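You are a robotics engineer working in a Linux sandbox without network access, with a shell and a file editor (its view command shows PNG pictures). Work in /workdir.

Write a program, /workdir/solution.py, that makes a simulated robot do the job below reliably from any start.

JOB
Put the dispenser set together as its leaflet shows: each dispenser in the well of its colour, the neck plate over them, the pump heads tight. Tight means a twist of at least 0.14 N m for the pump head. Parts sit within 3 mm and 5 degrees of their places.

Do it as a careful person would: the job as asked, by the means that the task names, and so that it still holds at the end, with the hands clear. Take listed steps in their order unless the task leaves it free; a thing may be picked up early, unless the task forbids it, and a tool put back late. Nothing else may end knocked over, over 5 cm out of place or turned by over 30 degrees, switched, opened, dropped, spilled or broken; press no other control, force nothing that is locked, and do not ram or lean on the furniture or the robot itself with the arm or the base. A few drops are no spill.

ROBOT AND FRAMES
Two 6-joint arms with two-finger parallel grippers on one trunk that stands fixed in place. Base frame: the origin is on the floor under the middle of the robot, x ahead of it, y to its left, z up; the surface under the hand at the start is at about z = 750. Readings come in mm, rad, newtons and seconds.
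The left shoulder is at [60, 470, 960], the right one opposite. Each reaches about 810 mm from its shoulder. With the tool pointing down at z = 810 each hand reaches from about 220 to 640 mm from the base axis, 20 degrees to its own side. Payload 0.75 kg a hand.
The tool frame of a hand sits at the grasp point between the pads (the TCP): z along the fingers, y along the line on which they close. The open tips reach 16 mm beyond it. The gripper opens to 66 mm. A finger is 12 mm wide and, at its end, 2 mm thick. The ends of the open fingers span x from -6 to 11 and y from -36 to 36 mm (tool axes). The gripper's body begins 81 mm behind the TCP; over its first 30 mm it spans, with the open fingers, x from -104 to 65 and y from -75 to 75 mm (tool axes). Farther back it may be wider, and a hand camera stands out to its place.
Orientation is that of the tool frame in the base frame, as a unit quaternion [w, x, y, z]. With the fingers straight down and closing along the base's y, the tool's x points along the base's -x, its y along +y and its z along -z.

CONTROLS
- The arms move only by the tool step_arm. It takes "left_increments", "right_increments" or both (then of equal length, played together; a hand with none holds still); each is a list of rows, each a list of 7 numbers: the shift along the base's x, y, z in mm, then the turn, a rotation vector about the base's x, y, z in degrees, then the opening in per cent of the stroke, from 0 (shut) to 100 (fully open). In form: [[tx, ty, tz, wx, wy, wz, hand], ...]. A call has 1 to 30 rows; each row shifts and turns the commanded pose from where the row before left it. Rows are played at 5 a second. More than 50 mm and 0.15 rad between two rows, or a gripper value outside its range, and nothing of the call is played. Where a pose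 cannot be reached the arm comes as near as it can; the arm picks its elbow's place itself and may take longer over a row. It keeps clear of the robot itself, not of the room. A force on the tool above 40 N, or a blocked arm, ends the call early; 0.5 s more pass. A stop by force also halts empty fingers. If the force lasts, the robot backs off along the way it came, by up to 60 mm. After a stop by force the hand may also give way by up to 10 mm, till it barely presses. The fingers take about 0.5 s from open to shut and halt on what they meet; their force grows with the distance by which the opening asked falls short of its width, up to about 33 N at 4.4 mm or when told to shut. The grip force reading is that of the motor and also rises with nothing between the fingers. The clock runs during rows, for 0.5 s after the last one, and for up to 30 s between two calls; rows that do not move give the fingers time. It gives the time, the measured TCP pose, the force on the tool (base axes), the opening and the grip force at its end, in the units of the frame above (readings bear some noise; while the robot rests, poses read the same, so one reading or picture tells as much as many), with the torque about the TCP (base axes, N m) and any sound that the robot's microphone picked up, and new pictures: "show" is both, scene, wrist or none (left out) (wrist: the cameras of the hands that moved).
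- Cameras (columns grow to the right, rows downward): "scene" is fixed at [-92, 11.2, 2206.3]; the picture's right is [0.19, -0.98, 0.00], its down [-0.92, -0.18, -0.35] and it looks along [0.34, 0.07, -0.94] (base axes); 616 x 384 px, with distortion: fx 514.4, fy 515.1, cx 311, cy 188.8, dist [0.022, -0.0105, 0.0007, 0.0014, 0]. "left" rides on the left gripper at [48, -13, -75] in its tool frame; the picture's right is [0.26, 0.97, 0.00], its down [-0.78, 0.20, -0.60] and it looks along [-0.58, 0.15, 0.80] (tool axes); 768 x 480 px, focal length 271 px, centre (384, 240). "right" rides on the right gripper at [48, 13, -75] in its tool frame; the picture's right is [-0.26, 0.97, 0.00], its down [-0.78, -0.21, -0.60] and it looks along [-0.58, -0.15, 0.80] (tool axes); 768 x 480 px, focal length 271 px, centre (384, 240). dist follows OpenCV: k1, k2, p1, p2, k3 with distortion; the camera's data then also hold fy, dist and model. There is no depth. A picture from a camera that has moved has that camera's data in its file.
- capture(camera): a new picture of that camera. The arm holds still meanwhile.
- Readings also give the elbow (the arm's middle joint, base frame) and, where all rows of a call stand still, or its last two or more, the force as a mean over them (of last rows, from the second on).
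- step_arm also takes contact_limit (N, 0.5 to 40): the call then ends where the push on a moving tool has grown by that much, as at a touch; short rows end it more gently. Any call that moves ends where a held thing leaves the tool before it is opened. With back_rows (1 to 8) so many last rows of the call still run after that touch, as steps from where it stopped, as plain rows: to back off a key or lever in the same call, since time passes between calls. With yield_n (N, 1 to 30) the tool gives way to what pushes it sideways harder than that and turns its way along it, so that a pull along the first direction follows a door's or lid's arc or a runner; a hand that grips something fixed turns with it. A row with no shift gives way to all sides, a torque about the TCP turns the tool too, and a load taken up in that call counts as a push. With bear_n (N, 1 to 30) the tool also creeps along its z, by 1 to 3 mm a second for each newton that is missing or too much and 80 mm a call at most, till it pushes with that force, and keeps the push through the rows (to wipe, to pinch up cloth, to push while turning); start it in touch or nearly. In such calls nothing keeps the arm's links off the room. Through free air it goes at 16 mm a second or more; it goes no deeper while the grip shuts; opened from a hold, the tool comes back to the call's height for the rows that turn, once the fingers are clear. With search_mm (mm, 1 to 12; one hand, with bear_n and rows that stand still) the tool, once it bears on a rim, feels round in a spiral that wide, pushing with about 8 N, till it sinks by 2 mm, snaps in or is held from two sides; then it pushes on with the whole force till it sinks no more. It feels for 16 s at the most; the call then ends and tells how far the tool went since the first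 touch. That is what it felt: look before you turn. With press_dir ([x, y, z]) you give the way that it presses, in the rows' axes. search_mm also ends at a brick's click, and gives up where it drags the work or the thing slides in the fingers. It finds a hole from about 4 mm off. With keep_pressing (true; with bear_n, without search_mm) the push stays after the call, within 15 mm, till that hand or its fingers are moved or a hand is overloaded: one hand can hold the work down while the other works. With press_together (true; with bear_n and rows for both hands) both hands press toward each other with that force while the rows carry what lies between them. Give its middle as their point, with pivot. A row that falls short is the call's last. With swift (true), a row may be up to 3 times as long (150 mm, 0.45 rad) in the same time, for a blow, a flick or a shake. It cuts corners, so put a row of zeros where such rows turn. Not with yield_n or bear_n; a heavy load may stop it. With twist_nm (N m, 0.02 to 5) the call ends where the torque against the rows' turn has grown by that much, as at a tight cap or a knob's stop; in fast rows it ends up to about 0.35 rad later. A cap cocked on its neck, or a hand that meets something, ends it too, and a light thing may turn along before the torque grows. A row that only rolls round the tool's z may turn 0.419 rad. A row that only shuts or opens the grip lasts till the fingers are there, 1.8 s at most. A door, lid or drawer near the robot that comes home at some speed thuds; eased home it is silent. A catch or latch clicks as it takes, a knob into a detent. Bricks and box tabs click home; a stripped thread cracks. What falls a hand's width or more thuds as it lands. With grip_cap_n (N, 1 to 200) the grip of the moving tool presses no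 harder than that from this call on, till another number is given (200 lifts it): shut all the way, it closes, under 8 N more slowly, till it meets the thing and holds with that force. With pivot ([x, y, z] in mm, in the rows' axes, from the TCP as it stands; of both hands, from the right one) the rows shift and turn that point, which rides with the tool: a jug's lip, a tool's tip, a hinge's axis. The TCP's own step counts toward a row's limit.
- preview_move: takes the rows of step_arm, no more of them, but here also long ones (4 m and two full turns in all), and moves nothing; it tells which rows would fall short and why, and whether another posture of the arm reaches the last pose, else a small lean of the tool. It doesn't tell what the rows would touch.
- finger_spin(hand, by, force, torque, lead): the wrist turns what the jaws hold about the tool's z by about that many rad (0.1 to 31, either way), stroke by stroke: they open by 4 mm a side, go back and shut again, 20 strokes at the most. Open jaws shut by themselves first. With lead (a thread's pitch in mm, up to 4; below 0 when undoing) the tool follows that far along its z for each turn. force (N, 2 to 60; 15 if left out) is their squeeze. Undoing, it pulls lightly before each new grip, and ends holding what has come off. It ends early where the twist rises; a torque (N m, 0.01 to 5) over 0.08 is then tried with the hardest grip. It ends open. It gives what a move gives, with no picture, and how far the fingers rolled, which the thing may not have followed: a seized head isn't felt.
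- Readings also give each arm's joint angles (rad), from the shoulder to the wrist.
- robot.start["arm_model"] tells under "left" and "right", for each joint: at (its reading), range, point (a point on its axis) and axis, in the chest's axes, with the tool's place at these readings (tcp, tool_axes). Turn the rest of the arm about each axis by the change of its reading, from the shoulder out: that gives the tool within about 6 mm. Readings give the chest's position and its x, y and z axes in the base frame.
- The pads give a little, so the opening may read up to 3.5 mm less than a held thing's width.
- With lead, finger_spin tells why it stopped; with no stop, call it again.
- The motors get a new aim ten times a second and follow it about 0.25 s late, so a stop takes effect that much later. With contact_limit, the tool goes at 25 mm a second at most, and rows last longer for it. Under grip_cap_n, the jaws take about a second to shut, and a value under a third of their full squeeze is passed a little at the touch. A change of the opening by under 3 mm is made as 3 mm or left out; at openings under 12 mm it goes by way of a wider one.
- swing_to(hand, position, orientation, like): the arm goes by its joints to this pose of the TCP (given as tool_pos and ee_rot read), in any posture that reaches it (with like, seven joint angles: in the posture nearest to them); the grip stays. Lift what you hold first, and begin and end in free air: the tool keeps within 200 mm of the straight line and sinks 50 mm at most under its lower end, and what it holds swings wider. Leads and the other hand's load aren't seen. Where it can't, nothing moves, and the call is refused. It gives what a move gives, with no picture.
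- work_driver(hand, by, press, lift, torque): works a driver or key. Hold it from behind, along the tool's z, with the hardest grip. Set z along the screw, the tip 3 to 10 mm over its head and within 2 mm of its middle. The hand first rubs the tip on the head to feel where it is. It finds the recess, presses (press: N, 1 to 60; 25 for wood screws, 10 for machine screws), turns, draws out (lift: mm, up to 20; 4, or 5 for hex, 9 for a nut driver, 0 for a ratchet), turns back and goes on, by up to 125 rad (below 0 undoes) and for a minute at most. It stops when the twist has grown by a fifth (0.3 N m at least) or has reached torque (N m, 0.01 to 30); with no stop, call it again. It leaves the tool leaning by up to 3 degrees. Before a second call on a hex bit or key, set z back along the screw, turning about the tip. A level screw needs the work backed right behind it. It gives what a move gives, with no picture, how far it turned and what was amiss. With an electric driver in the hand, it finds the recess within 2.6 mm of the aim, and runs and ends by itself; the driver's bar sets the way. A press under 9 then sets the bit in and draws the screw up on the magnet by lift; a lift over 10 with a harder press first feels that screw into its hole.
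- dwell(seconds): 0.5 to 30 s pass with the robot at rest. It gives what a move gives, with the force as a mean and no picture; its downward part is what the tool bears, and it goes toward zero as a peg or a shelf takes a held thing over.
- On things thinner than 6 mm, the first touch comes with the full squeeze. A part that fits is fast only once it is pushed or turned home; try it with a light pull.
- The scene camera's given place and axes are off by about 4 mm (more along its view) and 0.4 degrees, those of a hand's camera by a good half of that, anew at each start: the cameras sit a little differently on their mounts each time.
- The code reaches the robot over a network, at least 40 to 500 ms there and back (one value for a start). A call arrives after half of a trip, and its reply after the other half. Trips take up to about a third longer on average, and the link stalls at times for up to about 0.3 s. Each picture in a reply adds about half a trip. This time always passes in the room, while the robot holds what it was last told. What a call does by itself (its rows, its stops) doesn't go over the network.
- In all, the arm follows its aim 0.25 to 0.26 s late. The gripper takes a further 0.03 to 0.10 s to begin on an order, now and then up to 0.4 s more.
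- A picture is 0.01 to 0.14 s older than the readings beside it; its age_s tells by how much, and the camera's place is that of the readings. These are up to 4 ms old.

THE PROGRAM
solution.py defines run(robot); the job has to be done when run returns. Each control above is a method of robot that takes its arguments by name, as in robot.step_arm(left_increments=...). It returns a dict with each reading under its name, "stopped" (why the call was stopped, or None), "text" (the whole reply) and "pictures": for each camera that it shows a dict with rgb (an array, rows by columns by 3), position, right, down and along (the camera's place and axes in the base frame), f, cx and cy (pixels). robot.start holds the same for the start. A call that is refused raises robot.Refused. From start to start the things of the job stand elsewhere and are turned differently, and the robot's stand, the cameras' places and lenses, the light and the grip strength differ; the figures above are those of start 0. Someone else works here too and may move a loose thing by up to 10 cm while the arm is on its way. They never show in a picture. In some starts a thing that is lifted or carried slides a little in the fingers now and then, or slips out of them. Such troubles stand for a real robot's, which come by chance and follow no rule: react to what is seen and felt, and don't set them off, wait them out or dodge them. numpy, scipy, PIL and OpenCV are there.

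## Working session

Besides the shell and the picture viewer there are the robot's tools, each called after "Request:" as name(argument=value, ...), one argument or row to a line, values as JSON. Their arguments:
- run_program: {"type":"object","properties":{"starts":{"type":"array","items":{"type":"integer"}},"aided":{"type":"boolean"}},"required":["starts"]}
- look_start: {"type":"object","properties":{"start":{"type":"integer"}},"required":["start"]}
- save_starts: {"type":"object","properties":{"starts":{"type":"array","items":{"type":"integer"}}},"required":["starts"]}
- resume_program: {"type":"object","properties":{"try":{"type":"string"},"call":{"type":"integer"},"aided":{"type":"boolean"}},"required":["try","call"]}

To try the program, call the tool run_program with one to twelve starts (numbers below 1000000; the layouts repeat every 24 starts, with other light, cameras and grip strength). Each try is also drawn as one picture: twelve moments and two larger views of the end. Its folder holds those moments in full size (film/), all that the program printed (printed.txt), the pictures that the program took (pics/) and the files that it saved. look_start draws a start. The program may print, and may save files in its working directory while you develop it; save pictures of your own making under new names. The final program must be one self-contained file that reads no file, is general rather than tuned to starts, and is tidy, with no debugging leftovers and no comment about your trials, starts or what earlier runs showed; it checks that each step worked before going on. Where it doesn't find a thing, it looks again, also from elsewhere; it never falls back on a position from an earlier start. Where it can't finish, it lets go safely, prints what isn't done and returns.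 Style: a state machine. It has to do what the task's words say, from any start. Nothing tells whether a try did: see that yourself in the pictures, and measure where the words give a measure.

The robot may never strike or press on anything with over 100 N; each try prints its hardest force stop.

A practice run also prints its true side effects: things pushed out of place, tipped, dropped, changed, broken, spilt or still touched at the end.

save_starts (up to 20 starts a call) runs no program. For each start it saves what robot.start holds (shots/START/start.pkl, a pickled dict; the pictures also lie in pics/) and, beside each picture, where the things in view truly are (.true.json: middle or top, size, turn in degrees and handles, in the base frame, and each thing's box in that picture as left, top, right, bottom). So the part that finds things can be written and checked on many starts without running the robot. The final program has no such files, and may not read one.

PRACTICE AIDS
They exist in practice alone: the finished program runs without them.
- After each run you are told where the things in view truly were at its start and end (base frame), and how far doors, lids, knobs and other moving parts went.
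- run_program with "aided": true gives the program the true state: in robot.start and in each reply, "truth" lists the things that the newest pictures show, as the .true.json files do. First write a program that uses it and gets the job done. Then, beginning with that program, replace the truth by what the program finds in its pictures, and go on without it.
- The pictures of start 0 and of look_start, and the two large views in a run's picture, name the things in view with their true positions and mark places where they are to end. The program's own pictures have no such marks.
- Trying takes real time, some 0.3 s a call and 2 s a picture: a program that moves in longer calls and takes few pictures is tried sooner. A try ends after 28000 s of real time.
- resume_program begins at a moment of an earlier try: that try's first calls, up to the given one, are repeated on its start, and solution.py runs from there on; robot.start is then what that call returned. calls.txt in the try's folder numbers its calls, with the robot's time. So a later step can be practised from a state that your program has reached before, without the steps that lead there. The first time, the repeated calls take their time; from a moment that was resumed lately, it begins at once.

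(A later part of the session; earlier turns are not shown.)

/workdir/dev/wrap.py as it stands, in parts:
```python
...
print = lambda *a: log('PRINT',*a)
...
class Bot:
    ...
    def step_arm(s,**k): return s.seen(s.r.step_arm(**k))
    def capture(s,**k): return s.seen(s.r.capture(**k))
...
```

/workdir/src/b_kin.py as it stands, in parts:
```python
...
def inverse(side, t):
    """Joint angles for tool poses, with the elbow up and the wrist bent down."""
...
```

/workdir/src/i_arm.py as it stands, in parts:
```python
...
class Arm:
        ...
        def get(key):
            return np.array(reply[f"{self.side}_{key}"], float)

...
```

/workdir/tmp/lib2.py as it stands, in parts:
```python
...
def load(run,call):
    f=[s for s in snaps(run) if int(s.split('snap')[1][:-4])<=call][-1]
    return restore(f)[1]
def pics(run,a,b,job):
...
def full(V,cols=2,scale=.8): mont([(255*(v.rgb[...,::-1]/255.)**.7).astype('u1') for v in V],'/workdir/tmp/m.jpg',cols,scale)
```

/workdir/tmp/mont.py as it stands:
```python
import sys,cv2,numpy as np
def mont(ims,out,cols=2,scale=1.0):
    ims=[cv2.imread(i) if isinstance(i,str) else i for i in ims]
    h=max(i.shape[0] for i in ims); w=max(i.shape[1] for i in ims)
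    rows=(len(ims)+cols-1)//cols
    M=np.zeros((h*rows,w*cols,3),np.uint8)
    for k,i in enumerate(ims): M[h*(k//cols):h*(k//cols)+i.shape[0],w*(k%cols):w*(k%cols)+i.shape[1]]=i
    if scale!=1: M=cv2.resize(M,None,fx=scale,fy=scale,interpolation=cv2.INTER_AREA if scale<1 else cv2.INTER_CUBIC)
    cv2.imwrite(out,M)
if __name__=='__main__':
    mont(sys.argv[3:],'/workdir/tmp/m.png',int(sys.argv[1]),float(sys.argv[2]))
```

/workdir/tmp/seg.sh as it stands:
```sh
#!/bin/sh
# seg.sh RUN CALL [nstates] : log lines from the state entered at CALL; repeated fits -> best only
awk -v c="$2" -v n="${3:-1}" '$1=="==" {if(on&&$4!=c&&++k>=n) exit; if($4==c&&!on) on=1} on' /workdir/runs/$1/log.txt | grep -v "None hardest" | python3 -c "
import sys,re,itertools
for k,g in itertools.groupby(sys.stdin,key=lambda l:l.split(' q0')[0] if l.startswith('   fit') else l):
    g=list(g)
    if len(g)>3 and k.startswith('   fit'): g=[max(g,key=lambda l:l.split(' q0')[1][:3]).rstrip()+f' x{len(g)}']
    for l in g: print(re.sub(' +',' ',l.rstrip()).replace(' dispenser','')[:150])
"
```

```bash
cd /workdir && cat > tmp/t1.py <<'E'
exec(open('/workdir/tmp/lib2.py').read())
np.set_printoptions(precision=2,suppress=True,linewidth=200)
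for run,a,b in (('030_start88',615,630),('030_start92',755,768)):
    S=pickle.load(open(f'/workdir/runs/{run}/servo.pkl','rb'))
    for s in S:
        if a<=s[0]<=b: print(s[0],s[1][0],s[3][:3,3].round(1),'q6 %.2f'%inverse(s[1],s[3])[5],'F',s[4],'T',s[5],'o',s[6])
job=load('030_start88',600)
V=pics('030_start88',585,660,job)
print([(v.call,v.side) for v in V])
full(V[:6],2,.8)
E
python3 tmp/t1.py; cat dev/wrap.py | head -120
```

```text
615 l [427.1 113.  907.4] q6 1.99 F [-1.6  1.  -4.4] T [-0.29 -0.18  0.07] o 15.9
616 l [427.2 113.  908.4] q6 2.24 F [-2.   0.7 -4.4] T [-0.2  -0.14  0.08] o 15.9
617 l [427.3 113.1 908.5] q6 2.49 F [-2.4  2.  -5.2] T [-0.31 -0.18  0.07] o 15.9
618 l [427.1 113.4 909. ] q6 2.74 F [-2.4  1.4 -4.1] T [-0.23 -0.14  0.01] o 15.9
619 l [427.5 112.5 909. ] q6 2.97 F [ 0.6 -2.8 -3.8] T [0.03 0.18 0.06] o 15.9
620 l [427.7 112.7 909. ] q6 2.97 F [ 0.2 -1.4 -2.8] T [ 0.02  0.07 -0.02] o 15.9
621 l [427.7 112.7 909. ] q6 2.97 F [ 0.7 -0.5 -2.9] T [ 0.   -0.01 -0.04] o 27.7
622 l [427.  113.1 919.7] q6 2.96 F [-3.   1.9 -4.9] T [-0.23 -0.06  0.02] o 27.7
623 l [427.2 113.  931. ] q6 2.96 F [-3.2  1.  -6.2] T [-0.16 -0.11 -0.01] o 27.8
624 l [428.6 112.5 949.7] q6 2.96 F [ 0.6 -1.2 -6.7] T [-0.16 -0.04  0.02] o 27.9
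625 l [429.6 111.1 962.6] q6 2.97 F [ 0.8 -0.5 -5.9] T [-0.14 -0.15  0.02] o 27.9
626 l [429.4 111.1 963.1] q6 2.97 F [ 1.8 -2.6 -5.2] T [-0.15 -0.08  0.02] o 65.8
628 l [427.2 114.4 959.5] q6 -0.17 F [ 2.2 -2.2  0. ] T [ 0.11  0.05 -0.04] o 29.8
629 l [427.2 114.2 954. ] q6 -0.17 F [-0.9  0.3  0.1] T [-0.04 -0.06  0.01] o 29.8
755 l [432.  135.7 902.4] q6 2.93 F [-4.1  4.3 -2.6] T [-0.15 -0.19  0.04] o 15.1
756 l [431.7 135.9 901.9] q6 2.91 F [ 1.2 -0.6 -0.9] T [ 0.11  0.11 -0.02] o 15.1
757 l [432.2 136.3 901.8] q6 2.92 F [ 1.6  0.  -1.5] T [0.15 0.15 0.03] o 27.2
758 l [432.6 137.1 906.5] q6 2.91 F [ 2.1 -2.1 -6.3] T [-0.12 -0.15 -0.06] o 27.2
759 l [432.9 136.7 915.1] q6 2.90 F [ 6.3 -4.  -4.2] T [ 0.13  0.   -0.03] o 27.2
760 l [432.9 135.3 928.3] q6 2.90 F [ 1.9 -0.9 -6.3] T [-0.07 -0.16  0.02] o 27.2
761 l [431.2 135.  939.8] q6 2.91 F [ 2.6 -0.8 -5.9] T [-0.05 -0.19 -0.02] o 27.2
762 l [432.2 134.9 955.8] q6 2.92 F [ 0.2  0.9 -5.2] T [-0.15 -0.14 -0.02] o 27.2
763 l [432.9 134.8 957.1] q6 2.92 F [ 1.1 -2.1 -2. ] T [ 0.05 -0.02 -0.03] o 66.1
765 l [432.2 138.7 949.6] q6 -0.21 F [ 0.1  0.4 -1.7] T [-0.07 -0.14  0.01] o 30.0
766 l [433.2 138.5 949.1] q6 -0.22 F [ 5.8 -5.9  1. ] T [0.05 0.15 0.01] o 30.0
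768 l [433.3 140.3 959.2] q6 -0.22 F [ 6.6 -6.   0.8] T [0.11 0.05 0.03] o 30.0
[(586, 'left'), (589, 'left'), (592, 'left'), (630, 'left'), (638, 'left'), (644, 'left'), (647, 'left'), (649, 'left'), (651, 'left'), (654, 'left'), (656, 'left'), (659, 'right')]


# ======== DEV wrapper: logs, snapshots
import pickle, time, traceback, os, sys
np.set_printoptions(precision=1, suppress=True, linewidth=220)
class D: f=None; calls=0; truth={}; job=None; views=[]; servo=[]; n=0; off=np.zeros(3); t0=time.time(); sim=0; crops=[]; reg=[]
def log(*a):
    D.f = D.f or open('log.txt','w'); D.f.write(' '.join(map(str,a))+'\n'); D.f.flush()
print = lambda *a: log('PRINT',*a)
NAME={'work board':'work board','caddy':'dispenser caddy','teal dispenser':'shampoo dispenser','orange dispenser':'shower gel dispenser','purple dispenser':'body lotion dispenser','neck plate':'neck plate','pump head':'pump head'}
def terr(p):
    c=apply(p.pose,[4.5,0,0] if p.name=='pump head' else [0,0,27] if p.name=='work board' else [0,0,0])-D.off
    L=D.truth.get(NAME.get(p.name))
    if not L: return ''
    t=min(L,key=lambda t:norm(c-t['centre'])); return f"err{c-t['centre']} tilt {angle(p.pose[:3,2],Z)/DEG:.1f}/{t['tilt']} z{t['centre'][2]}"
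class Bot:
    def __init__(s,r): s.r=r; s.start=r.start; s.Refused=r.Refused
    def __getstate__(s): return {}
    def seen(s,r):
        D.calls+=1; D.sim=r.get('time_s',D.sim); by={}
        for t in r.get('truth') or []: by.setdefault(t['name'],[]).append(t)
        D.truth.update(by)
        if r.get('stopped') or any(not l.startswith(('left_','right_','chest','time','taken','left joints','right joints','hardest','stops so')) for l in r['text'].strip().split('\n')): log('  STOP',D.calls,r.get('stopped'),' | '.join(l for l in r['text'].split('\n') if not l.startswith(('left_','right_','chest','time','left joints','right joints','hardest','stops so')))[:400])
        for k in r:
            if 'sound' in k or 'heard' in k: log('  SOUND',D.calls,k,r[k])
        return r
    def step_arm(s,**k): return s.seen(s.r.step_arm(**k))
    def capture(s,**k): return s.seen(s.r.capture(**k))
def hook(cls,name,after=None,before=None):
    f=getattr(cls,name)
    def g(self,*a,**k):
        c=before(self,*a,**k) if before else None
        r=f(self,*a,**k)
        if after: after(self,r,c,*a,**k)
        return r
    setattr(cls,name,g)
def crop(v,p,txt):
    im=(255*(v.rgb[...,::-1]/255.)**.6).astype('u1'); c=v.project(p.place); k=float(np.clip(norm(v.eye-p.place)*100/(norm(p.extent)*v.f),.5,3))
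    if p.name=='neck': c=v.project(apply(p.pose,58*Z)); k=norm(v.eye-apply(p.pose,58*Z))*4/v.f
    im=cv2.warpAffine(im,np.float32([[k,0,130-k*c[0]],[0,k,110-k*c[1]]]),(260,220))
    P,_=p.outline(v.eye); P=P[v.sees(P,D.job.room.known(*[q for q in D.job.room.parts if q.name==p.name],*getattr(p,'parts',[])))&~p.hides(P,v.eye,-.2)]
    for u in (v.project(P)-c)*k+[130,110]: cv2.circle(im,tuple(np.round(u).clip(-999,999).astype(int).tolist()),0,(0,255,0),-1)
    if p.name=='pump head': cv2.circle(im,tuple(np.round((v.project(apply(p.pose,[24,0,43]))-c)*k+[130,110]).clip(-999,999).astype(int).tolist()),4,(0,0,255),-1)
    cv2.putText(im,txt,(2,12),0,.4,(0,0,255)); return im
def flush():
    for i in range(0,len(D.crops),30):
        L=D.crops[i:i+30]; L=L+[L[0]*0]*(-len(L)%6); cv2.imwrite(f'fits{i//30}.jpg',np.vstack([np.hstack(L[j:j+6]) for j in range(0,len(L),6)]))
    pickle.dump(D.servo,open('servo.pkl','wb'))
def enter(name):
    def b(job):
        log(f'== {name} call {D.calls} sim {D.sim} real {time.time()-D.t0:.0f} cpu {time.process_time():.0f}')
        if name!='survey':
            cal=job.eyes.calibration; keep=cal.views,cal.features,cal.links,job.room.terrain.field; cal.views,cal.features,cal.links,job.room.terrain.field=[],[],[],None
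            pickle.dump((name,job,D.off,D.calls),open(f'snap{D.calls}.pkl','wb')); cal.views,cal.features,cal.links,job.room.terrain.field=keep
    return b
for st in State:
    if st.name!='END': hook(Job,st.name.lower(),before=enter(st.name.lower()))
_fit=fit
def fit(part,views,*a,**k):
    p0=part.pose; q=_fit(part,views,*a,**k); who=sys._getframe(1).f_code.co_name
    if who=='best_fit': who=sys._getframe(2).f_code.co_name
    if who=='look':
        g=gap(p0,part.pose); D.reg.append((q,norm(g[:3]),norm(g[3:])/DEG))
        if q<.5 or norm(g[:3])>3: log(f'   reg q{q:.2f} d{g[:3]}{g[3:]/DEG} #{D.calls}')
    elif who!='appraise':
        g=gap(p0,part.pose); main=who!='refit' or (D.job.move and D.job.move.part.name==part.name and D.job.move.part.pose is not None and norm(D.job.move.part.place-part.place)<30)
        if main or q<.58 or size(g)>2.5: log(f'   fit {who} {part.name} n{len(views)} q{q:.2f} d{g[:3]}{g[3:]/DEG}',terr(part))
        if main or q<.55: D.crops+=[crop(v,part,f'{D.calls} {who} {q:.2f}') for v in views[:2]]
    return q
def lm(m):
    if not m: return 'None'
    a,b=m.origin@inv(m.hold),m.goal@inv(m.hold)
    return f'{m.arm.side} {m.part.name} merit {m.merit:.0f} w{m.width:.0f}/{m.opening:.0f} from {m.origin[:3,3]} tilt {angle(a[:3,2],-Z)/DEG:.0f} to {m.goal[:3,3]} tilt {angle(b[:3,2],-Z)/DEG:.0f} at {inv(m.hold)[:3,3]}'
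hook(Planner,'next_move',lambda s,r,c: log('  plan',s.margin,lm(r)))
hook(Planner,'with_load',lambda s,r,c,*a: log('  replan',s.margin,lm(r)))
hook(Arm,'glide',lambda s,r,c,t,**k: log(f'   glide {s.side[0]} {c[2]:.0f}mm to {t[:3,3]} calls {D.calls-c[0]} left {r:.1f} dF {s.force-c[1]} o{s.opening:.1f} #{D.calls}'),lambda s,t,**k:(D.calls,s.force,size(gap(s.tool,t))))
hook(Arm,'play',lambda s,r,c,*a,**k: D.servo.append((D.calls,s.side,(a[0][-1],s.lead),s.read,s.force,s.torque,s.opening,s.load and s.load.name,sys._getframe(2).f_code.co_name)))
hook(Arm,'roll',lambda s,r,c,t: D.f.write(f' {r*100:.0f}'))
def stock(s,r,c,views):
    if 'dispenser caddy' in D.truth and not D.off.any(): D.off=s.room.caddy.place-D.truth['dispenser caddy'][0]['centre']
    log('  stock doubt',round(s.calibration.doubt,2),'off',D.off,getattr(s,'label_merit',0))
    for p in s.room.known(): log('   ',p.name,p.place,terr(p))
def dump(s,views):
    if os.path.exists('/workdir/tmp/DUMP'):
        V=[copy.copy(v) for v in views]
        for v in V: v.rgb=cv2.imencode('.png',v.rgb)[1]; v.clear=cv2.imencode('.png',v.clear)[1]
        pickle.dump((V,s.cloud,[p.pose for p in s.room.parts]),open(f'stock{D.calls}.pkl','wb'))
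hook(Eyes,'take_stock',stock,dump)
_v=Arm.view
def _view(s,p):
    v=_v(s,p); v.call=D.calls; return v
Arm.view=_view
import types
_m=types.ModuleType('sol'); sys.modules['sol']=_m
for _k,_c in list(globals().items()):
    if isinstance(_c,type) and _c.__module__==Job.__module__ and _c is not Job: _c.__module__='sol'; setattr(_m,_k,_c)
Job.__module__=Move.__module__='sol'; _m.Job=Job; _m.Move=Move
def restore(path,bot=None):
    name,job,D.off,D.calls=pickle.load(open(path,'rb')); job.robot=bot
    for a in job.arms: a.robot=bot; a.__dict__.setdefault('lead',np.eye(6)[1]); a.__dict__.setdefault('goal',a.read); a.__dict__.setdefault('bias',pose()); a.__dict__.setdefault('aimed',np.zeros(6))
    job.room.__dict__.setdefault('surveyed',True); job.planner.__dict__.setdefault('moved',[])
    job.room.terrain.build(job.eyes.cloud,job.room.board,[]); D.job=job
    return name,job
def run(robot):
    bot=Bot(robot)
    try:
        if robot.start['time_s']>1:
            name,job=restore(open('/workdir/tmp/RESUME').read().strip(),bot); job.run(State[name.upper()])
        else:
            D.job=Job(bot); D.job.run()
    except Exception: log(traceback.format_exc())
    if D.reg: log('reg',(np.percentile(D.reg,[10,50,90],axis=0).T*[[100],[1],[10]]).ravel())
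    log(f'== END call {D.calls} sim {D.sim} real {time.time()-D.t0:.0f} cpu {time.process_time():.0f}'); flush()
hook(Job,'stroke',lambda s,r,c,*a: log(f'\n  stroke tight {r} o{c} z{s.room.offset(s.pump)[2]:.1f}'),lambda s,*a:round(s.room.offset(s.pump)[2],1))
hook(Job,'screw',lambda s,r,c: log(f'  screwed z{s.room.offset(s.pump)[2]:.1f}',terr(s.pump)))
hook(Arm,'drag',lambda s,r,c,t: log(f'   drag {s.side[0]} {c[1]:.0f}mm calls {D.calls-c[0]} left {r:.1f}'),lambda s,t:(D.calls,size(gap(s.tool,t))))
```

View /workdir/tmp/m.jpg

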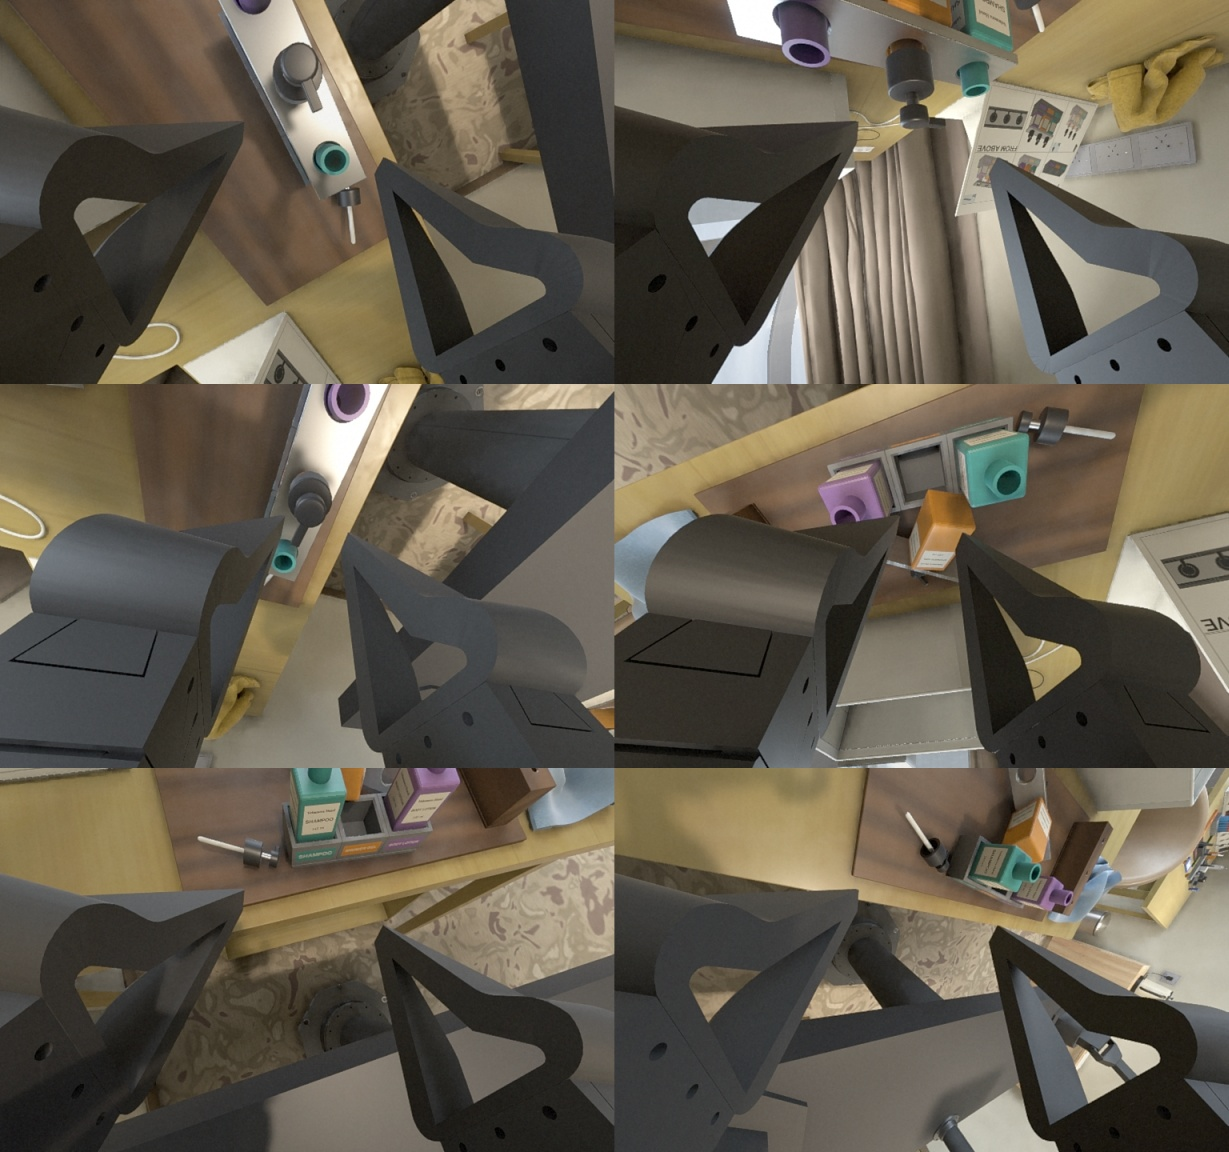

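```bash
cd /workdir && cat runs/030_start88/printed.txt | head; grep -h "STOP\|SOUND" runs/030_start88/log.txt | grep -v "None hardest" | cut -c1-250 | head -20; echo; grep -h "STOP\|SOUND" runs/030_start92/log.txt | grep -v "None hardest"| cut -c1-250 | head; ls runs/030_start88 | grep -v "snap\|fits"; ls runs/030_start88/film; sh tmp/seg.sh 030_start92 665 1 | cut -c1-220
```

```text
  STOP 243 stopped in row 3 (left hand): the held thing left the tool; the commanded pose is now the measured one heard: thud | stopped in row 3 (left hand): the held thing left the tool; the commanded pose is now the measured one
  SOUND 243 heard thud
  STOP 244 stopped in row 1 (left hand): the held thing left the tool; the commanded pose is now the measured one stopped in row 1 (left hand): the held thing left the tool; the commanded pose is now the measured one
calls.txt
film
film.png
log.txt
pics
printed.txt
servo.pkl
solution.py
00_0s.png
01_59s.png
02_131s.png
03_223s.png
04_376s.png
05_580s.png
06_883s.png
07_1092s.png
08_1355s.png
09_1665s.png
10_2164s.png
11_2585s.png
== screw call 665 sim 1504.1 real 1889 cpu 128
 glide l 1mm to [431.7 142.8 952.6] calls 0 left 1.5 dF [0. 0. 0.] o29.7 #667
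 glide l 1mm to [431.7 142.8 952.6] calls 0 left 1.5 dF [0. 0. 0.] o29.7 #667
 reg q0.68 d[-1.7 -3.5 0.5][ 0.4 -0.5 0. ] #668
 fit confirm pump head n1 q0.69 d[-0.1 -0.6 0.3][-0.9 0.7 0. ] err[ 0.7 1.8 -0.9] tilt 1.4/0 z863.0
 glide l 44mm to [431.7 142.8 907.6] calls 4 left 1.2 dF [-4. 3.3 2.1] o29.7 #672
 5 4 6 5 6 8 4 7 4 3 5 2 3 4 3 -1 -0 5 5 5 5 6 5 -1 3 glide l 50mm to [431.6 142.5 954.5] calls 4 left 0.6 dF [ 4.4 -3.1 -2. ] o28.6 #703

 stroke tight False o-0.6 z-3.4
 glide l 2mm to [431.7 142.8 949.8] calls 0 left 1.7 dF [0. 0. 0.] o29.7 #706
 glide l 2mm to [431.7 142.8 949.8] calls 0 left 1.7 dF [0. 0. 0.] o29.7 #706
 reg q0.66 d[-1. -3.1 0.4][ 0.3 -0.1 0.3] #707
 fit confirm pump head n1 q0.67 d[ 0.6 -0.7 0.2][-0.8 0. 0. ] err[ 0.5 1.4 -0.7] tilt 0.8/0 z860.0
 glide l 43mm to [431.7 142.8 904.8] calls 3 left 1.0 dF [-5. 3.1 0.9] o29.7 #710
 6 6 7 3 2 5 3 5 3 8 1 6 2 -2 glide l 50mm to [431.3 142.8 953.9] calls 4 left 2.6 dF [-1.3 2.8 -3.2] o28.8 #730

 stroke tight False o-3.4 z-4.9
 glide l 6mm to [431.7 142.8 948.3] calls 0 left 5.6 dF [0. 0. 0.] o29.7 #733
 glide l 6mm to [431.7 142.8 948.3] calls 1 left 2.1 dF [-4.2 4.5 -3.8] o29.7 #734
 reg q0.66 d[-0.9 -3.4 0.7][ 0.4 -0. 0.3] #735
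 fit confirm pump head n1 q0.64 d[0.1 0.1 0.2][ 0.1 -0.1 -0. ] err[ 0.2 2.7 -1.3] tilt 0.5/0 z859.0
 glide l 43mm to [431.7 142.8 903.3] calls 5 left 1.5 dF [-0.5 0.8 4.5] o29.7 #740
 1 7 2 8 6 5 4 3 3 2 5 9 4 5 -2 glide l 50mm to [431.8 142.9 951.4] calls 5 left 4.2 dF [-1.4 0.9 -3.7] o27.2 #762

 stroke tight False o-4.9 z-6.4
 glide l 3mm to [431.7 142.8 947.2] calls 0 left 3.1 dF [0. 0. 0.] o30.0 #765
 glide l 3mm to [431.7 142.8 947.2] calls 1 left 2.5 dF [ 5.7 -6.3 2.7] o30.0 #766
 reg q0.48 d[-1. -3.3 0.6][ 0.3 -0.1 0.3] #767
 fit confirm pump head n1 q0.18 d[1.2 2.3 0. ][-0.3 0.1 0. ] err[107.1 -3.6 37.1] tilt 0.6/59 z819.0
PRINT SCREW: the pump head has been moved
```

```bash
cd /workdir && cat src/c_shapes.py
```

```text
# ------------------------------------------------------------------ shapes
# A solid is a row: centre, half sizes, and 1 if it is a rod along z, 0 if a box.
# An edge sample is a row: point and direction. A ball is a row: centre and radius.

TABLE_Z = 750.0


def box(x0, x1, y0, y1, z0, z1):
    return [(x0 + x1) / 2, (y0 + y1) / 2, (z0 + z1) / 2,
            abs(x1 - x0) / 2, abs(y1 - y0) / 2, abs(z1 - z0) / 2, 0]


def rod(radius, z0, z1):
    return [0, 0, (z0 + z1) / 2, radius, radius, (z1 - z0) / 2, 1]


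def line(a, b, step=4.0):
    a, b = np.array(a, float), np.array(b, float)
    count = max(int(norm(b - a) / step), 1)
    return np.c_[a + np.outer((np.arange(count) + 0.5) / count, b - a), [unit(b - a)] * count]


def loop(corners, step=4.0):
    return np.vstack([line(a, b, step) for a, b in zip(corners, [*corners[1:], corners[0]])])


def ring(radius, z, x=0.0, y=0.0, count=16):
    turn = spin(2, np.linspace(0, 2 * np.pi, count, endpoint=False))
    return np.c_[radius * turn[:, :, 0] + [x, y, z], turn[:, :, 1]]


def level_frame(x0, x1, y0, y1, z, step=4.0):
    return loop([(x0, y0, z), (x1, y0, z), (x1, y1, z), (x0, y1, z)], step)


def box_edges(x0, x1, y0, y1, z0, z1, step=4.0):
    return np.vstack([level_frame(x0, x1, y0, y1, z, step) for z in (z0, z1)]
                     + [line((x, y, z0), (x, y, z1), step) for x in (x0, x1) for y in (y0, y1)])


def skin(solid, step, radius=0.0):
    """Balls spread over a solid's surface."""
    centre, half = np.array(solid[:3]), np.array(solid[3:6])
    ticks = [np.linspace(-1, 1, int(np.ceil(2 * h / step)) + 1) for h in half]
    grid = np.array(list(itertools.product(*ticks)))
    grid = grid[abs(grid).max(1) == 1]
    if solid[6]:
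        grid[:, :2] = unit(grid[:, :2]) * abs(grid[:, :2]).max(1, keepdims=True)
    return np.c_[centre + grid * half, np.full(len(grid), radius)]


def carried(t, balls):
    return np.c_[apply(t, balls[:, :3]), balls[:, 3]]


class Body:
    """Solids at a pose, which block both motion and sight."""

    def __init__(self, solids, at):
        self.solids, self.pose = np.array(solids, float), at
        self.extent = (abs(self.solids[:, :3]) + self.solids[:, 3:6]).max(0)

    @property
    def place(self):
        return self.pose[:3, 3]

    def at(self, where):
        twin = copy.copy(self)
        twin.pose = where
        return twin

    def distance(self, points, far=100.0):
        """Signed distances of points from the body, up to far."""
        local = np.float32(self.pose[:3, :3].T @ (points.reshape(-1, 3) - self.place).T)
        result = np.full(local.shape[1], far)
        near = np.flatnonzero((abs(local) < self.extent[:, None] + far).all(0))
        local = local.take(near, 1)
        for solid in np.float32(self.solids):
            out = abs(local - solid[:3, None]) - solid[3:6, None]
            if solid[6]:
                out = np.array([norm(local[:2], axis=0) - solid[3], out[2]])
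            result[near] = np.minimum(result[near], norm(np.maximum(out, 0), axis=0) + np.minimum(out.max(0), 0))
        return result.reshape(points.shape[:-1])

    def hides(self, points, eye, grow=0.0):
        """Which points the body hides from the eye."""
        back = inv(self.pose)
        start = apply(back, points)
        way = apply(back, eye) - start + 1e-7
        hidden = np.zeros(way.shape[:-1], bool)
        for solid in self.solids:
            p, half = start - solid[:3], solid[3:6] + grow
            a, b = (-half - p) / way, (half - p) / way
            enter, leave = np.minimum(a, b).max(-1), np.maximum(a, b).min(-1)
            if solid[6]:
                speed = np.sum(way[..., :2] ** 2, -1)
                middle = -np.sum(p[..., :2] * way[..., :2], -1) / speed
                chord = middle ** 2 - (np.sum(p[..., :2] ** 2, -1) - half[0] ** 2) / speed
                chord = np.sqrt(np.maximum(chord, 0))
                enter, leave = np.maximum(enter, middle - chord), np.minimum(leave, middle + chord)
            hidden |= np.maximum(enter, 0) < np.minimum(leave, 1)
        return hidden


# Slices through a finger, in tool axes: z, least x, greatest x, thickness.
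FINGER = np.array([(-75, -33, 30, 28), (-42, -26, 25, 26), (-30, -21, 21, 23),
                   (-22, -17, 18, 18), (0, -7, 12, 10), (16, -1, 9, 2)], float)
PALM = [box(-35, 25, -75, 75, -100, -76), box(-104, -35, -28, 30, -135, -90),
        box(25, 66, -26, 26, -105, -70)]
WRIST = rod(45, -HAND - 30, -100)
PALM_BALLS = np.vstack([skin(solid, 16, 3) for solid in PALM]
                       + [[(0, 0, z, 50) for z in (-130, -165, -200)]])
PLATFORM = Body([box(-400, 180, -800, 800, 780, 835), box(-70, 165, 360, 580, 835, 1010),
                 box(-70, 165, -580, -360, 835, 1010)], pose())


def finger_slice(z):
    return [np.interp(z, FINGER[:, 0], column) for column in FINGER.T[1:]]


def finger_points(sign, opening, levels, shares=(0, 1)):
    points = []
    for z in levels:
        x0, x1, thickness = finger_slice(z)
        points += [(x0 + share * (x1 - x0), sign * (opening / 2 + y), z)
                   for share in shares for y in (0, thickness)]
    return np.array(points)


def hand_balls(opening):
    levels = [16, 12, 8, 4, 0, -5, -10, -16, -22, -30, -38, -48, -60]
    fingers = np.vstack([finger_points(s, opening, levels, (0, 0.33, 0.67, 1)) for s in (1, -1)])
    return np.vstack([np.c_[fingers, np.zeros(len(fingers))], PALM_BALLS])


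def arm_bodies(side, tool, opening):
    """The hand, forearm and upper arm as bodies."""
    solids = PALM + [WRIST]
    for sign, (z0, z1) in itertools.product((1, -1), itertools.pairwise([-76, -35, -18, -6, 6, 16])):
        x0, x1, thickness = finger_slice(z0)
        solids.append(box(x0, x1, sign * opening / 2, sign * (opening / 2 + thickness), z0, z1))
    joints = chain(side, inverse(side, tool))[1][1:4]
    return [Body(solids, tool)] + [Body([rod(45, -40, norm(b - a) + 40)], pose(a, frame(b - a, Z + 0.01)))
                                   for a, b in itertools.pairwise(joints)]


# ------------------------------------------------------------------- parts

WELLS = (-58.0, 0.0, 58.0)
COLOURS = ("teal", "orange", "purple")
Use = enum.Enum("Use", "SEAT CARRY DRAG")  # what a grip has to be good for


def lattice(xs, ys, zs):
    return np.array(list(itertools.product(xs, ys, zs)), float)


def spread(draws, *ranges):
    """Rows of numbers from 0 to 1, each spread over its range."""
    return [low + draw * (high - low) for draw, (low, high) in zip(draws, ranges)]


def holds(spots, turns, pitches, depths):
    """Poses of a part in the tool frame that have its spots between the pads."""
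    pads = np.array([3.5, 0, 0]) + np.multiply.outer(depths, Z)
    return pose(pads) @ inv(pose(spots, spin(2, turns * DEG) @ spin(1, pitches * DEG) @ DOWN))


class Part(Body):
    """A thing of known shape; its pose is None while it has not been found.

    Its marks tell which tint to expect where: tint, weight, points. A weight
    below zero is for points that should not show the tint. ALIKE lists the
    moves that the marks can hardly tell apart. STOPS are the heights over its
    seat at which it is lined up, below CAUGHT the seat guides it, TIP is the z
    at which it enters, and RIM marks the seat's mouth round the seated part.
    Its grips turn random draws into holds, widths and costs.
    """

    SOLIDS = EDGES = marks = None
    ALIKE, STOPS, TIP = [pose()], (15.0,), 0.0
    name, well = "", 0.0

    def __init__(self):
        super().__init__(self.SOLIDS, None)
        self.balls = np.vstack([skin(solid, max(self.extent) / 5) for solid in self.SOLIDS])
        self.corners = np.vstack([skin(solid, max(solid[3:6]) * (2 - 1.5 * solid[6]))[:, :3] for solid in self.SOLIDS])

    def outline(self, eye):
        """Edge samples in the room, with the rods' flanks as seen from the eye."""
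        edges, local = [self.EDGES], apply(inv(self.pose), eye)
        for _, _, z, radius, _, half, _ in self.solids[self.solids[:, 6] == 1]:
            spread = np.arccos(min(radius / max(norm(local[:2]), 1e-6), 1))
            for sign in (1, -1):
                flank = radius * spin(2, heading(local) + sign * spread)[:, 0]
                edges.append(line(flank + (z - half) * Z, flank + (z + half) * Z, 3.0))
        edges = np.vstack(edges)
        return apply(self.pose, edges[:, :3]), edges[:, 3:] @ self.pose[:3, :3].T


class Board(Part):
    """The work board with its block; the origin lies on its top."""

    name = "work board"
    HOLES = (-60, 0, 60)
    SOLIDS = [box(-250, 250, -120, 120, -8, 0), box(185, 225, -90, 90, 0, 62)]
    EDGES = np.vstack([box_edges(-250, 250, -120, 120, -8, 0, 12), box_edges(185, 225, -90, 90, 0, 62, 8),
                       *[ring(4, 62, 205, y, 8) for y in HOLES]])
    ALIKE = [pose(), pose(axes=spin(2, np.pi))]
    marks = [("brown", 1, level_frame(-240, 240, -110, 110, 0, 50)),
             ("brown", 0.5, lattice((-150, 0, 150), (-60, 60), [0])),
             ("brown", -1, level_frame(-260, 260, -130, 130, 0, 50))]

    @property
    def block(self):
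        return Body(self.solids[1:], self.pose)


class Caddy(Part):
    """Its wells lie along x, and their coloured labels face -y."""

    name = "caddy"
    SOLIDS = [box(-87, 87, -29, 29, -21, 18.6), box(-87, 87, -29, -25, 18, 21), box(-87, 87, 25, 29, 18, 21)]
    EDGES = np.vstack([box_edges(-87, 87, -29, 29, -21, 21, 6),
                       *[level_frame(x - 22.5, x + 22.5, -22.5, 22.5, 18.6, 6) for x in WELLS]])
    ALIKE = [pose(x * X) for x in sorted(WELLS, key=abs)]
    marks = [("grey", 1, level_frame(-84, 84, -26, 26, 20, 20)),
             ("grey", -0.6, level_frame(-94, 94, -36, 36, 20, 24))]

    def grips(self, draws, use):
        """By one end, which can then be raised a little."""
        x, z, turn, pitch = spread(draws, (-25, 25), (0, 12), (0, 360), (-65, 65))
        return (holds(np.c_[x + np.copysign(55, x), 0 * x, z], turn // 180 * 180, pitch, 9), 58 + 0 * x,
                0.2 * z + 0.03 * abs(pitch) - 0.1 * abs(x))


class Bottle(Part):
    SOLIDS = [box(-21.4, 21.4, -21.4, 21.4, -55.5, 30.7), rod(10.5, 31, 56)]
    STOPS, CAUGHT, TIP, RIM = (38.0,), 35.0, -55.5, level_frame(-24, 24, -24, 24, -20, 16)[:, :3]
    LABEL = np.array([(22, -17.4, -14), (22, 17.4, -14), (22, 17.4, 23), (22, -17.4, 23)])
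    EDGES = np.vstack([box_edges(-21.4, 21.4, -21.4, 21.4, -55.5, 30.7, 5), ring(10.5, 56), ring(7.8, 56),
                       *map(loop, LABEL @ spin(2, np.arange(4) * np.pi / 2))])
    ALIKE = [pose(axes=spin(2, a * DEG)) for a in (0, 30, 60)] + [pose(-z * Z, spin(0, np.pi)) for z in (10, 25)]

    def __init__(self, colour):
        super().__init__()
        self.name = colour + " dispenser"
        self.marks = [(colour, 0.8, lattice((-18, 18), (-18, 18), (-50, -25, 0, 27))),
                      (colour, 0.2, lattice([0], [0], (42, 52))),
                      (colour, -0.3, np.vstack([ring(29, z, count=4) for z in (-40, 20)])),
                      (colour, -0.3, lattice((-17, 17), (-17, 17), (-65, 44)))]

    def grips(self, draws, use):
        """By the upper half to seat it, anywhere on the body to carry it, and by the neck to drag it."""
        heights, pitches = {Use.SEAT: [(-4, 20), (0, 80)], Use.CARRY: [(-48, 20), (0, 165)],
                            Use.DRAG: [(44, 52), (45, 125)]}[use]
        z, turn, pitch, way = spread(draws, heights, (0, 360), pitches, (-1, 1))
        pitch = np.copysign(pitch, way)
        if use is Use.DRAG:
            return holds(np.outer(z, Z), turn, pitch, 8), 21 + 0 * z, 0.5 * (z - 44)
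        turn, shallow = turn // 90 * 90, (30 * draws[4] - 15).clip(0) * (use is Use.CARRY)
        spots = np.outer(z, Z) + np.copysign(shallow, way)[:, None] * spin(2, turn * DEG)[..., 0]
        return (holds(spots, turn, pitch, 3 + 0.45 * shallow), 44 + 0 * z,
                0.25 * abs(z + 6 - 14 * self.pose[2, 2]) + 0.05 * abs(pitch) * (use is Use.SEAT) + shallow)


class Neck(Part):
    """The top of a bottle, in the bottle's frame."""

    name = "neck"
    SOLIDS, TIP = [rod(10.5, 41, 56)], 56.0
    EDGES = np.vstack([ring(10.5, 56, count=24), ring(7.8, 56)])


class Plate(Part):
    name = "neck plate"
    SOLIDS = [box(-87, 87, -21, 21, -4, 4)]
    EDGES = np.vstack([box_edges(-87, 87, -21, 21, -4, 4, 5), *[ring(12.5, 4, x) for x in WELLS]])
    marks = [("grey", 1, lattice((-82, -38, -20, 20, 38, 82), (-16, 16), [3])),
             ("grey", -0.4, level_frame(-94, 94, -28, 28, 3, 28)),
             ("grey", -0.2, lattice(WELLS, [0], [3]))]
    ALIKE, STOPS, CAUGHT, RIM = Caddy.ALIKE, (30.0,), 16.0, lattice(WELLS, (-9, 0, 9), [22])

    def grips(self, draws, use):
        x, turn, pitch = spread(draws, (-78, 78), (0, 360), (-50, 50))
        z = 5 * abs(np.sin(pitch * DEG)) - 2.6
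        return holds(np.c_[x, 0 * x, z], turn // 180 * 180, pitch, 16), 42 + 0 * x, 0.1 * abs(x) + 0.06 * abs(pitch)


class Pump(Part):
    """Along its z: tube, collar, stem and head; the nozzle points along x."""

    name = "pump head"
    SOLIDS = [rod(2.6, -46, 5.5), rod(14.4, 5.5, 25.2), rod(3.3, 25.2, 36.2), rod(8.8, 36.2, 46),
              box(0, 24, -2.4, 2.4, 40.4, 45.4)]
    EDGES = np.vstack([ring(14.4, 5.5), ring(14.4, 25.2), ring(8.8, 36.2, count=10), ring(8.8, 46, count=10),
                       ring(1.3, -46, count=6)])
    marks = [("black", 0.3, lattice((-7, 7), (-7, 7), (8, 22))),
             ("black", 0.15, lattice((0, 12, 20), [0], [42])),
             ("white", 0.35, lattice([0], [0], np.arange(-42, 0, 7))),
             ("grey", 0.2, lattice([0], [0], np.arange(-40, 45, 12))),
             ("black", -0.3, np.vstack([ring(23, 15, count=6), ring(12, -8, count=4)])),
             ("white", -0.3, np.vstack([ring(11, z, count=4) for z in (-36, -16)] + [ring(2, -56, count=2)]))]
    STOPS, CAUGHT, TIP, RIM = (67.0, 14.0), 22.0, 5.5, ring(13, 15)[:, :3]
    COLLAR, HEAD = 28.8, 17.6

    def grips(self, draws, use):
        """By the collar; by the tube too if it need not be held exactly."""
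        z, turn, pitch, depth = spread(draws, (-34, -5), (0, 360), (-80, 80), (2, 11))
        tube = (draws[4] < 0.5) & (use is not Use.SEAT)
        pitch, depth = np.where(tube, [np.sign(pitch) * 55 + pitch * 0.9, 9 + depth * 0.4], [pitch, depth])
        return (holds(np.outer(np.where(tube, z, 15.5), Z), turn, pitch, depth), np.where(tube, 5.2, self.COLLAR),
                np.where(tube, 6 - 0.1 * z, 0.3 * depth + 0.04 * abs(pitch)))


class Group(Part):
    """Parts taken together as one rigid thing."""

    def __init__(self, parts, origin, name="room"):
        self.name, self.pose, self.parts = name, origin, parts
        self.members = [part.at(inv(origin) @ part.pose) for part in parts]
        self.balls = np.vstack([carried(part.pose, part.balls) for part in self.members])
        self.corners = np.vstack([apply(part.pose, part.corners) for part in self.members])
        self.extent = abs(self.corners).max(0)
        self.marks = [(tint, weight, apply(part.pose, points[:, :3]))
                      for part in self.members for tint, weight, points in part.marks]

    def placed(self):
        return [part.at(self.pose @ part.pose) for part in self.members]

    def outline(self, eye):
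        return map(np.vstack, zip(*[part.outline(eye) for part in self.placed()]))

    def hides(self, points, eye, grow=0.0):
        return np.any([part.hides(points, eye, grow) for part in self.placed()], 0)
```

```bash
cd /workdir && cat > solution.py <<'E'
def run(robot):
    def rep(t):
        r=robot.capture(camera='left')
        print(t,r['left_tool_pos'],r['left_opening'],r['left_contact_force'],[(x['name'][:6],x['centre'],x['tilt']) for x in r.get('truth',[]) if x['name'][:4] in('pump','show','neck') and x['centre'][2]>785])
    rep('start')
    robot.step_arm(left_increments=[[0,0,0,0,0,0,42.2]]*3); rep('open')
    for i in range(4):
        robot.step_arm(left_increments=[[0,0,7,0,0,0,42.2]]*2); rep('up')
    robot.step_arm(left_increments=[[0,0,0,0,0,0,100]]*3); rep('wide')
E
```

```text
(no output)
```

Request:
resume_program(
  try="runs/030_start88",
  call=620,
  aided=true,
)

```text
start 88: the program crashed; ended at 1118 s after 1 calls; force stops 0; side effects: disp pump0 is still touched; picture: runs/031_start88/film.png
truly, at the start (base frame, mm): dispenser caddy middle [534.0, 82.0, 779.0], turned -89.0 degrees; shampoo dispenser middle [505.0, 208.0, 814.0], turned 177.0 degrees; shower gel dispenser middle [420.0, 203.0, 814.0], turned -60.0 degrees; body lotion dispenser middle [598.0, 282.0, 814.0], turned 162.0 degrees; neck plate middle [415.0, -7.0, 762.0], turned -47.0 degrees; pump head middle [425.0, 91.0, 770.0], turned -52.0 degrees; pump head middle [495.0, -191.0, 762.0], turned -104.0 degrees; pump head middle [496.0, -51.0, 784.0], turned -64.0 degrees; work board middle [489.0, 81.0, 785.0], turned -89.0 degrees; blue towel middle [487.0, -312.0, 771.0], its own corners [[493.0, -267.0, 753.0], [561.0,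 -379.0, 753.0], [492.0, -430.0, 758.0], [384.0, -227.0, 754.0]], 29% lying open
truly, at the end (base frame, mm): dispenser caddy middle [423.0, 106.0, 779.0], turned -94.0 degrees; shampoo dispenser middle [428.0, 164.0, 822.0], turned 176.0 degrees; shower gel dispenser middle [423.0, 106.0, 827.0], turned 175.0 degrees; body lotion dispenser middle [420.0, 48.0, 822.0], turned 176.0 degrees; neck plate middle [424.0, 107.0, 863.0], turned -94.0 degrees; pump head middle [420.0, 110.0, 866.0], turned -131.0 degrees; pump head middle [495.0, -191.0, 762.0], turned -104.0 degrees; pump head middle [432.0, 250.0, 775.0], turned -48.0 degrees; work board middle [489.0, 81.0, 785.0], turned -89.0 degrees; blue towel middle [487.0, -312.0, 771.0], its own corners [[493.0, -267.0, 753.0], [561.0, -379.0, 753.0], [492.0, -430.0, 758.0], [384.0, -227.0, 754.0]], 29% lying open; white box middle [762.0, -50.0, 825.0], turned -93.0 degrees
Traceback (most recent call last):
  File "solution.py", line 5, in run
    rep('start')
    ~~~^^^^^^^^^
  File "solution.py", line 4, in rep
    print(t,r['left_tool_pos'],r['left_opening'],r['left_contact_force'],[(x['name'][:6],x['centre'],x['tilt']) for x in r.get('truth',[]) if x['name'][:4] in('pump','show','neck') and x['centre'][2]>785])
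            ~^^^^^^^^^^^^^^^^^
KeyError: 'left_tool_pos'
```

```bash
cd /workdir && cat > solution.py <<'E'
def run(robot):
    def rep(t,s):
        r=robot.capture(camera='left')
        print(t,s['left_tool_pos'],s['left_opening'],s['left_contact_force'],[(x['name'][:6],x['centre'],x['tilt']) for x in r.get('truth',[]) if x['name'][:4] in('pump','show','neck') and x['centre'][2]>785])
    rep('start',robot.start)
    rep('open',robot.step_arm(left_increments=[[0,0,0,0,0,0,42.2]]*3))
    for i in range(4):
        rep('up',robot.step_arm(left_increments=[[0,0,7,0,0,0,42.2]]*2))
    rep('wide',robot.step_arm(left_increments=[[0,0,0,0,0,0,100]]*3))
E
```

```text
(no output)
```

Request:
resume_program(
  try="runs/030_start88",
  call=620,
  aided=true,
)

```text
start 88: the program ran to its end; ended at 1128 s after 13 calls; force stops 0; side effects: disp pump0 is still touched; picture: runs/032_start88/film.png
truly, at the start (base frame, mm): dispenser caddy middle [534.0, 82.0, 779.0], turned -89.0 degrees; shampoo dispenser middle [505.0, 208.0, 814.0], turned 177.0 degrees; shower gel dispenser middle [420.0, 203.0, 814.0], turned -60.0 degrees; body lotion dispenser middle [598.0, 282.0, 814.0], turned 162.0 degrees; neck plate middle [415.0, -7.0, 762.0], turned -47.0 degrees; pump head middle [425.0, 91.0, 770.0], turned -52.0 degrees; pump head middle [495.0, -191.0, 762.0], turned -104.0 degrees; pump head middle [496.0, -51.0, 784.0], turned -64.0 degrees; work board middle [489.0, 81.0, 785.0], turned -89.0 degrees; blue towel middle [487.0, -312.0, 771.0], its own corners [[493.0, -267.0, 753.0], [561.0, -379.0, 753.0], [492.0, -430.0, 758.0], [384.0, -227.0, 754.0]], 29% lying open
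truly, at the end (base frame, mm): dispenser caddy middle [423.0, 106.0, 779.0], turned -94.0 degrees; shampoo dispenser middle [428.0, 165.0, 822.0], turned 176.0 degrees; shower gel dispenser middle [441.0, 121.0, 876.0], turned 176.0 degrees; body lotion dispenser middle [420.0, 48.0, 822.0], turned 176.0 degrees; neck plate middle [440.0, 124.0, 912.0], turned -94.0 degrees; pump head middle [436.0, 127.0, 914.0], turned -130.0 degrees; pump head middle [495.0, -191.0, 762.0], turned -104.0 degrees; pump head middle [432.0, 250.0, 775.0], turned -48.0 degrees; work board middle [489.0, 81.0, 785.0], turned -89.0 degrees; blue towel middle [487.0, -312.0, 771.0], its own corners [[493.0, -267.0, 753.0], [561.0, -379.0, 753.0], [492.0, -430.0, 758.0], [384.0, -227.0, 754.0]], 29% lying open; white box middle [762.0, -50.0, 825.0], turned -93.0 degrees
start [427.5, 112.9, 908.9] 15.9 [0.9, -1.0, -2.8] [('shower', [423.0, 106.0, 827.0], 0), ('neck p', [424.0, 107.0, 863.0], 0), ('pump h', [420.0, 110.0, 866.0], 0)]
open [427.5, 112.9, 908.9] 27.7 [-0.7, -0.8, -2.7] [('shower', [424.0, 108.0, 827.0], 3), ('neck p', [425.0, 108.0, 863.0], 3), ('pump h', [422.0, 113.0, 866.0], 3)]
up [426.4, 113.7, 914.9] 27.7 [-0.8, -0.2, -5.8] [('shower', [424.0, 108.0, 833.0], 3), ('neck p', [424.0, 109.0, 869.0], 3), ('pump h', [421.0, 113.0, 872.0], 3)]
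up [426.5, 113.4, 925.6] 27.8 [0.6, -1.5, -6.4] [('shower', [425.0, 109.0, 844.0], 3), ('neck p', [425.0, 109.0, 880.0], 3), ('pump h', [422.0, 113.0, 883.0], 3)]
up [428.2, 112.5, 939.7] 27.9 [0.5, -2.4, -6.5] [('shower', [432.0, 117.0, 857.0], 5), ('neck p', [430.0, 113.0, 893.0], 5), ('pump h', [426.0, 117.0, 896.0], 5)]
up [429.5, 112.7, 953.7] 27.9 [1.2, -1.2, -5.6] [('shower', [432.0, 116.0, 871.0], 5), ('neck p', [430.0, 113.0, 907.0], 5), ('pump h', [426.0, 117.0, 910.0], 5)]
wide [430.1, 112.6, 957.8] 65.8 [1.9, -3.0, -4.8] [('shower', [441.0, 121.0, 876.0], 5), ('neck p', [440.0, 124.0, 912.0], 5), ('pump h', [436.0, 127.0, 914.0], 5)]
```

```bash
cd /workdir && cat runs/032_start88/printed.txt; python3 -c "
import sys,glob,cv2
sys.path.insert(0,'tmp')
from mont import mont
F=sorted(glob.glob('runs/032_start88/pics/*left.png'))[-7:]; print(F)
mont([(255*(cv2.imread(f)[60:330,240:540]/255.)**.6).astype('u1') for f in F[:6]],'tmp/m.jpg',3,1.5)"
```

```text
start [427.5, 112.9, 908.9] 15.9 [0.9, -1.0, -2.8] [('shower', [423.0, 106.0, 827.0], 0), ('neck p', [424.0, 107.0, 863.0], 0), ('pump h', [420.0, 110.0, 866.0], 0)]
open [427.5, 112.9, 908.9] 27.7 [-0.7, -0.8, -2.7] [('shower', [424.0, 108.0, 827.0], 3), ('neck p', [425.0, 108.0, 863.0], 3), ('pump h', [422.0, 113.0, 866.0], 3)]
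up [426.4, 113.7, 914.9] 27.7 [-0.8, -0.2, -5.8] [('shower', [424.0, 108.0, 833.0], 3), ('neck p', [424.0, 109.0, 869.0], 3), ('pump h', [421.0, 113.0, 872.0], 3)]
up [426.5, 113.4, 925.6] 27.8 [0.6, -1.5, -6.4] [('shower', [425.0, 109.0, 844.0], 3), ('neck p', [425.0, 109.0, 880.0], 3), ('pump h', [422.0, 113.0, 883.0], 3)]
up [428.2, 112.5, 939.7] 27.9 [0.5, -2.4, -6.5] [('shower', [432.0, 117.0, 857.0], 5), ('neck p', [430.0, 113.0, 893.0], 5), ('pump h', [426.0, 117.0, 896.0], 5)]
up [429.5, 112.7, 953.7] 27.9 [1.2, -1.2, -5.6] [('shower', [432.0, 116.0, 871.0], 5), ('neck p', [430.0, 113.0, 907.0], 5), ('pump h', [426.0, 117.0, 910.0], 5)]
wide [430.1, 112.6, 957.8] 65.8 [1.9, -3.0, -4.8] [('shower', [441.0, 121.0, 876.0], 5), ('neck p', [440.0, 124.0, 912.0], 5), ('pump h', [436.0, 127.0, 914.0], 5)]
['runs/032_start88/pics/677_left.png', 'runs/032_start88/pics/679_left.png', 'runs/032_start88/pics/681_left.png', 'runs/032_start88/pics/683_left.png', 'runs/032_start88/pics/685_left.png', 'runs/032_start88/pics/687_left.png', 'runs/032_start88/pics/689_left.png']
```

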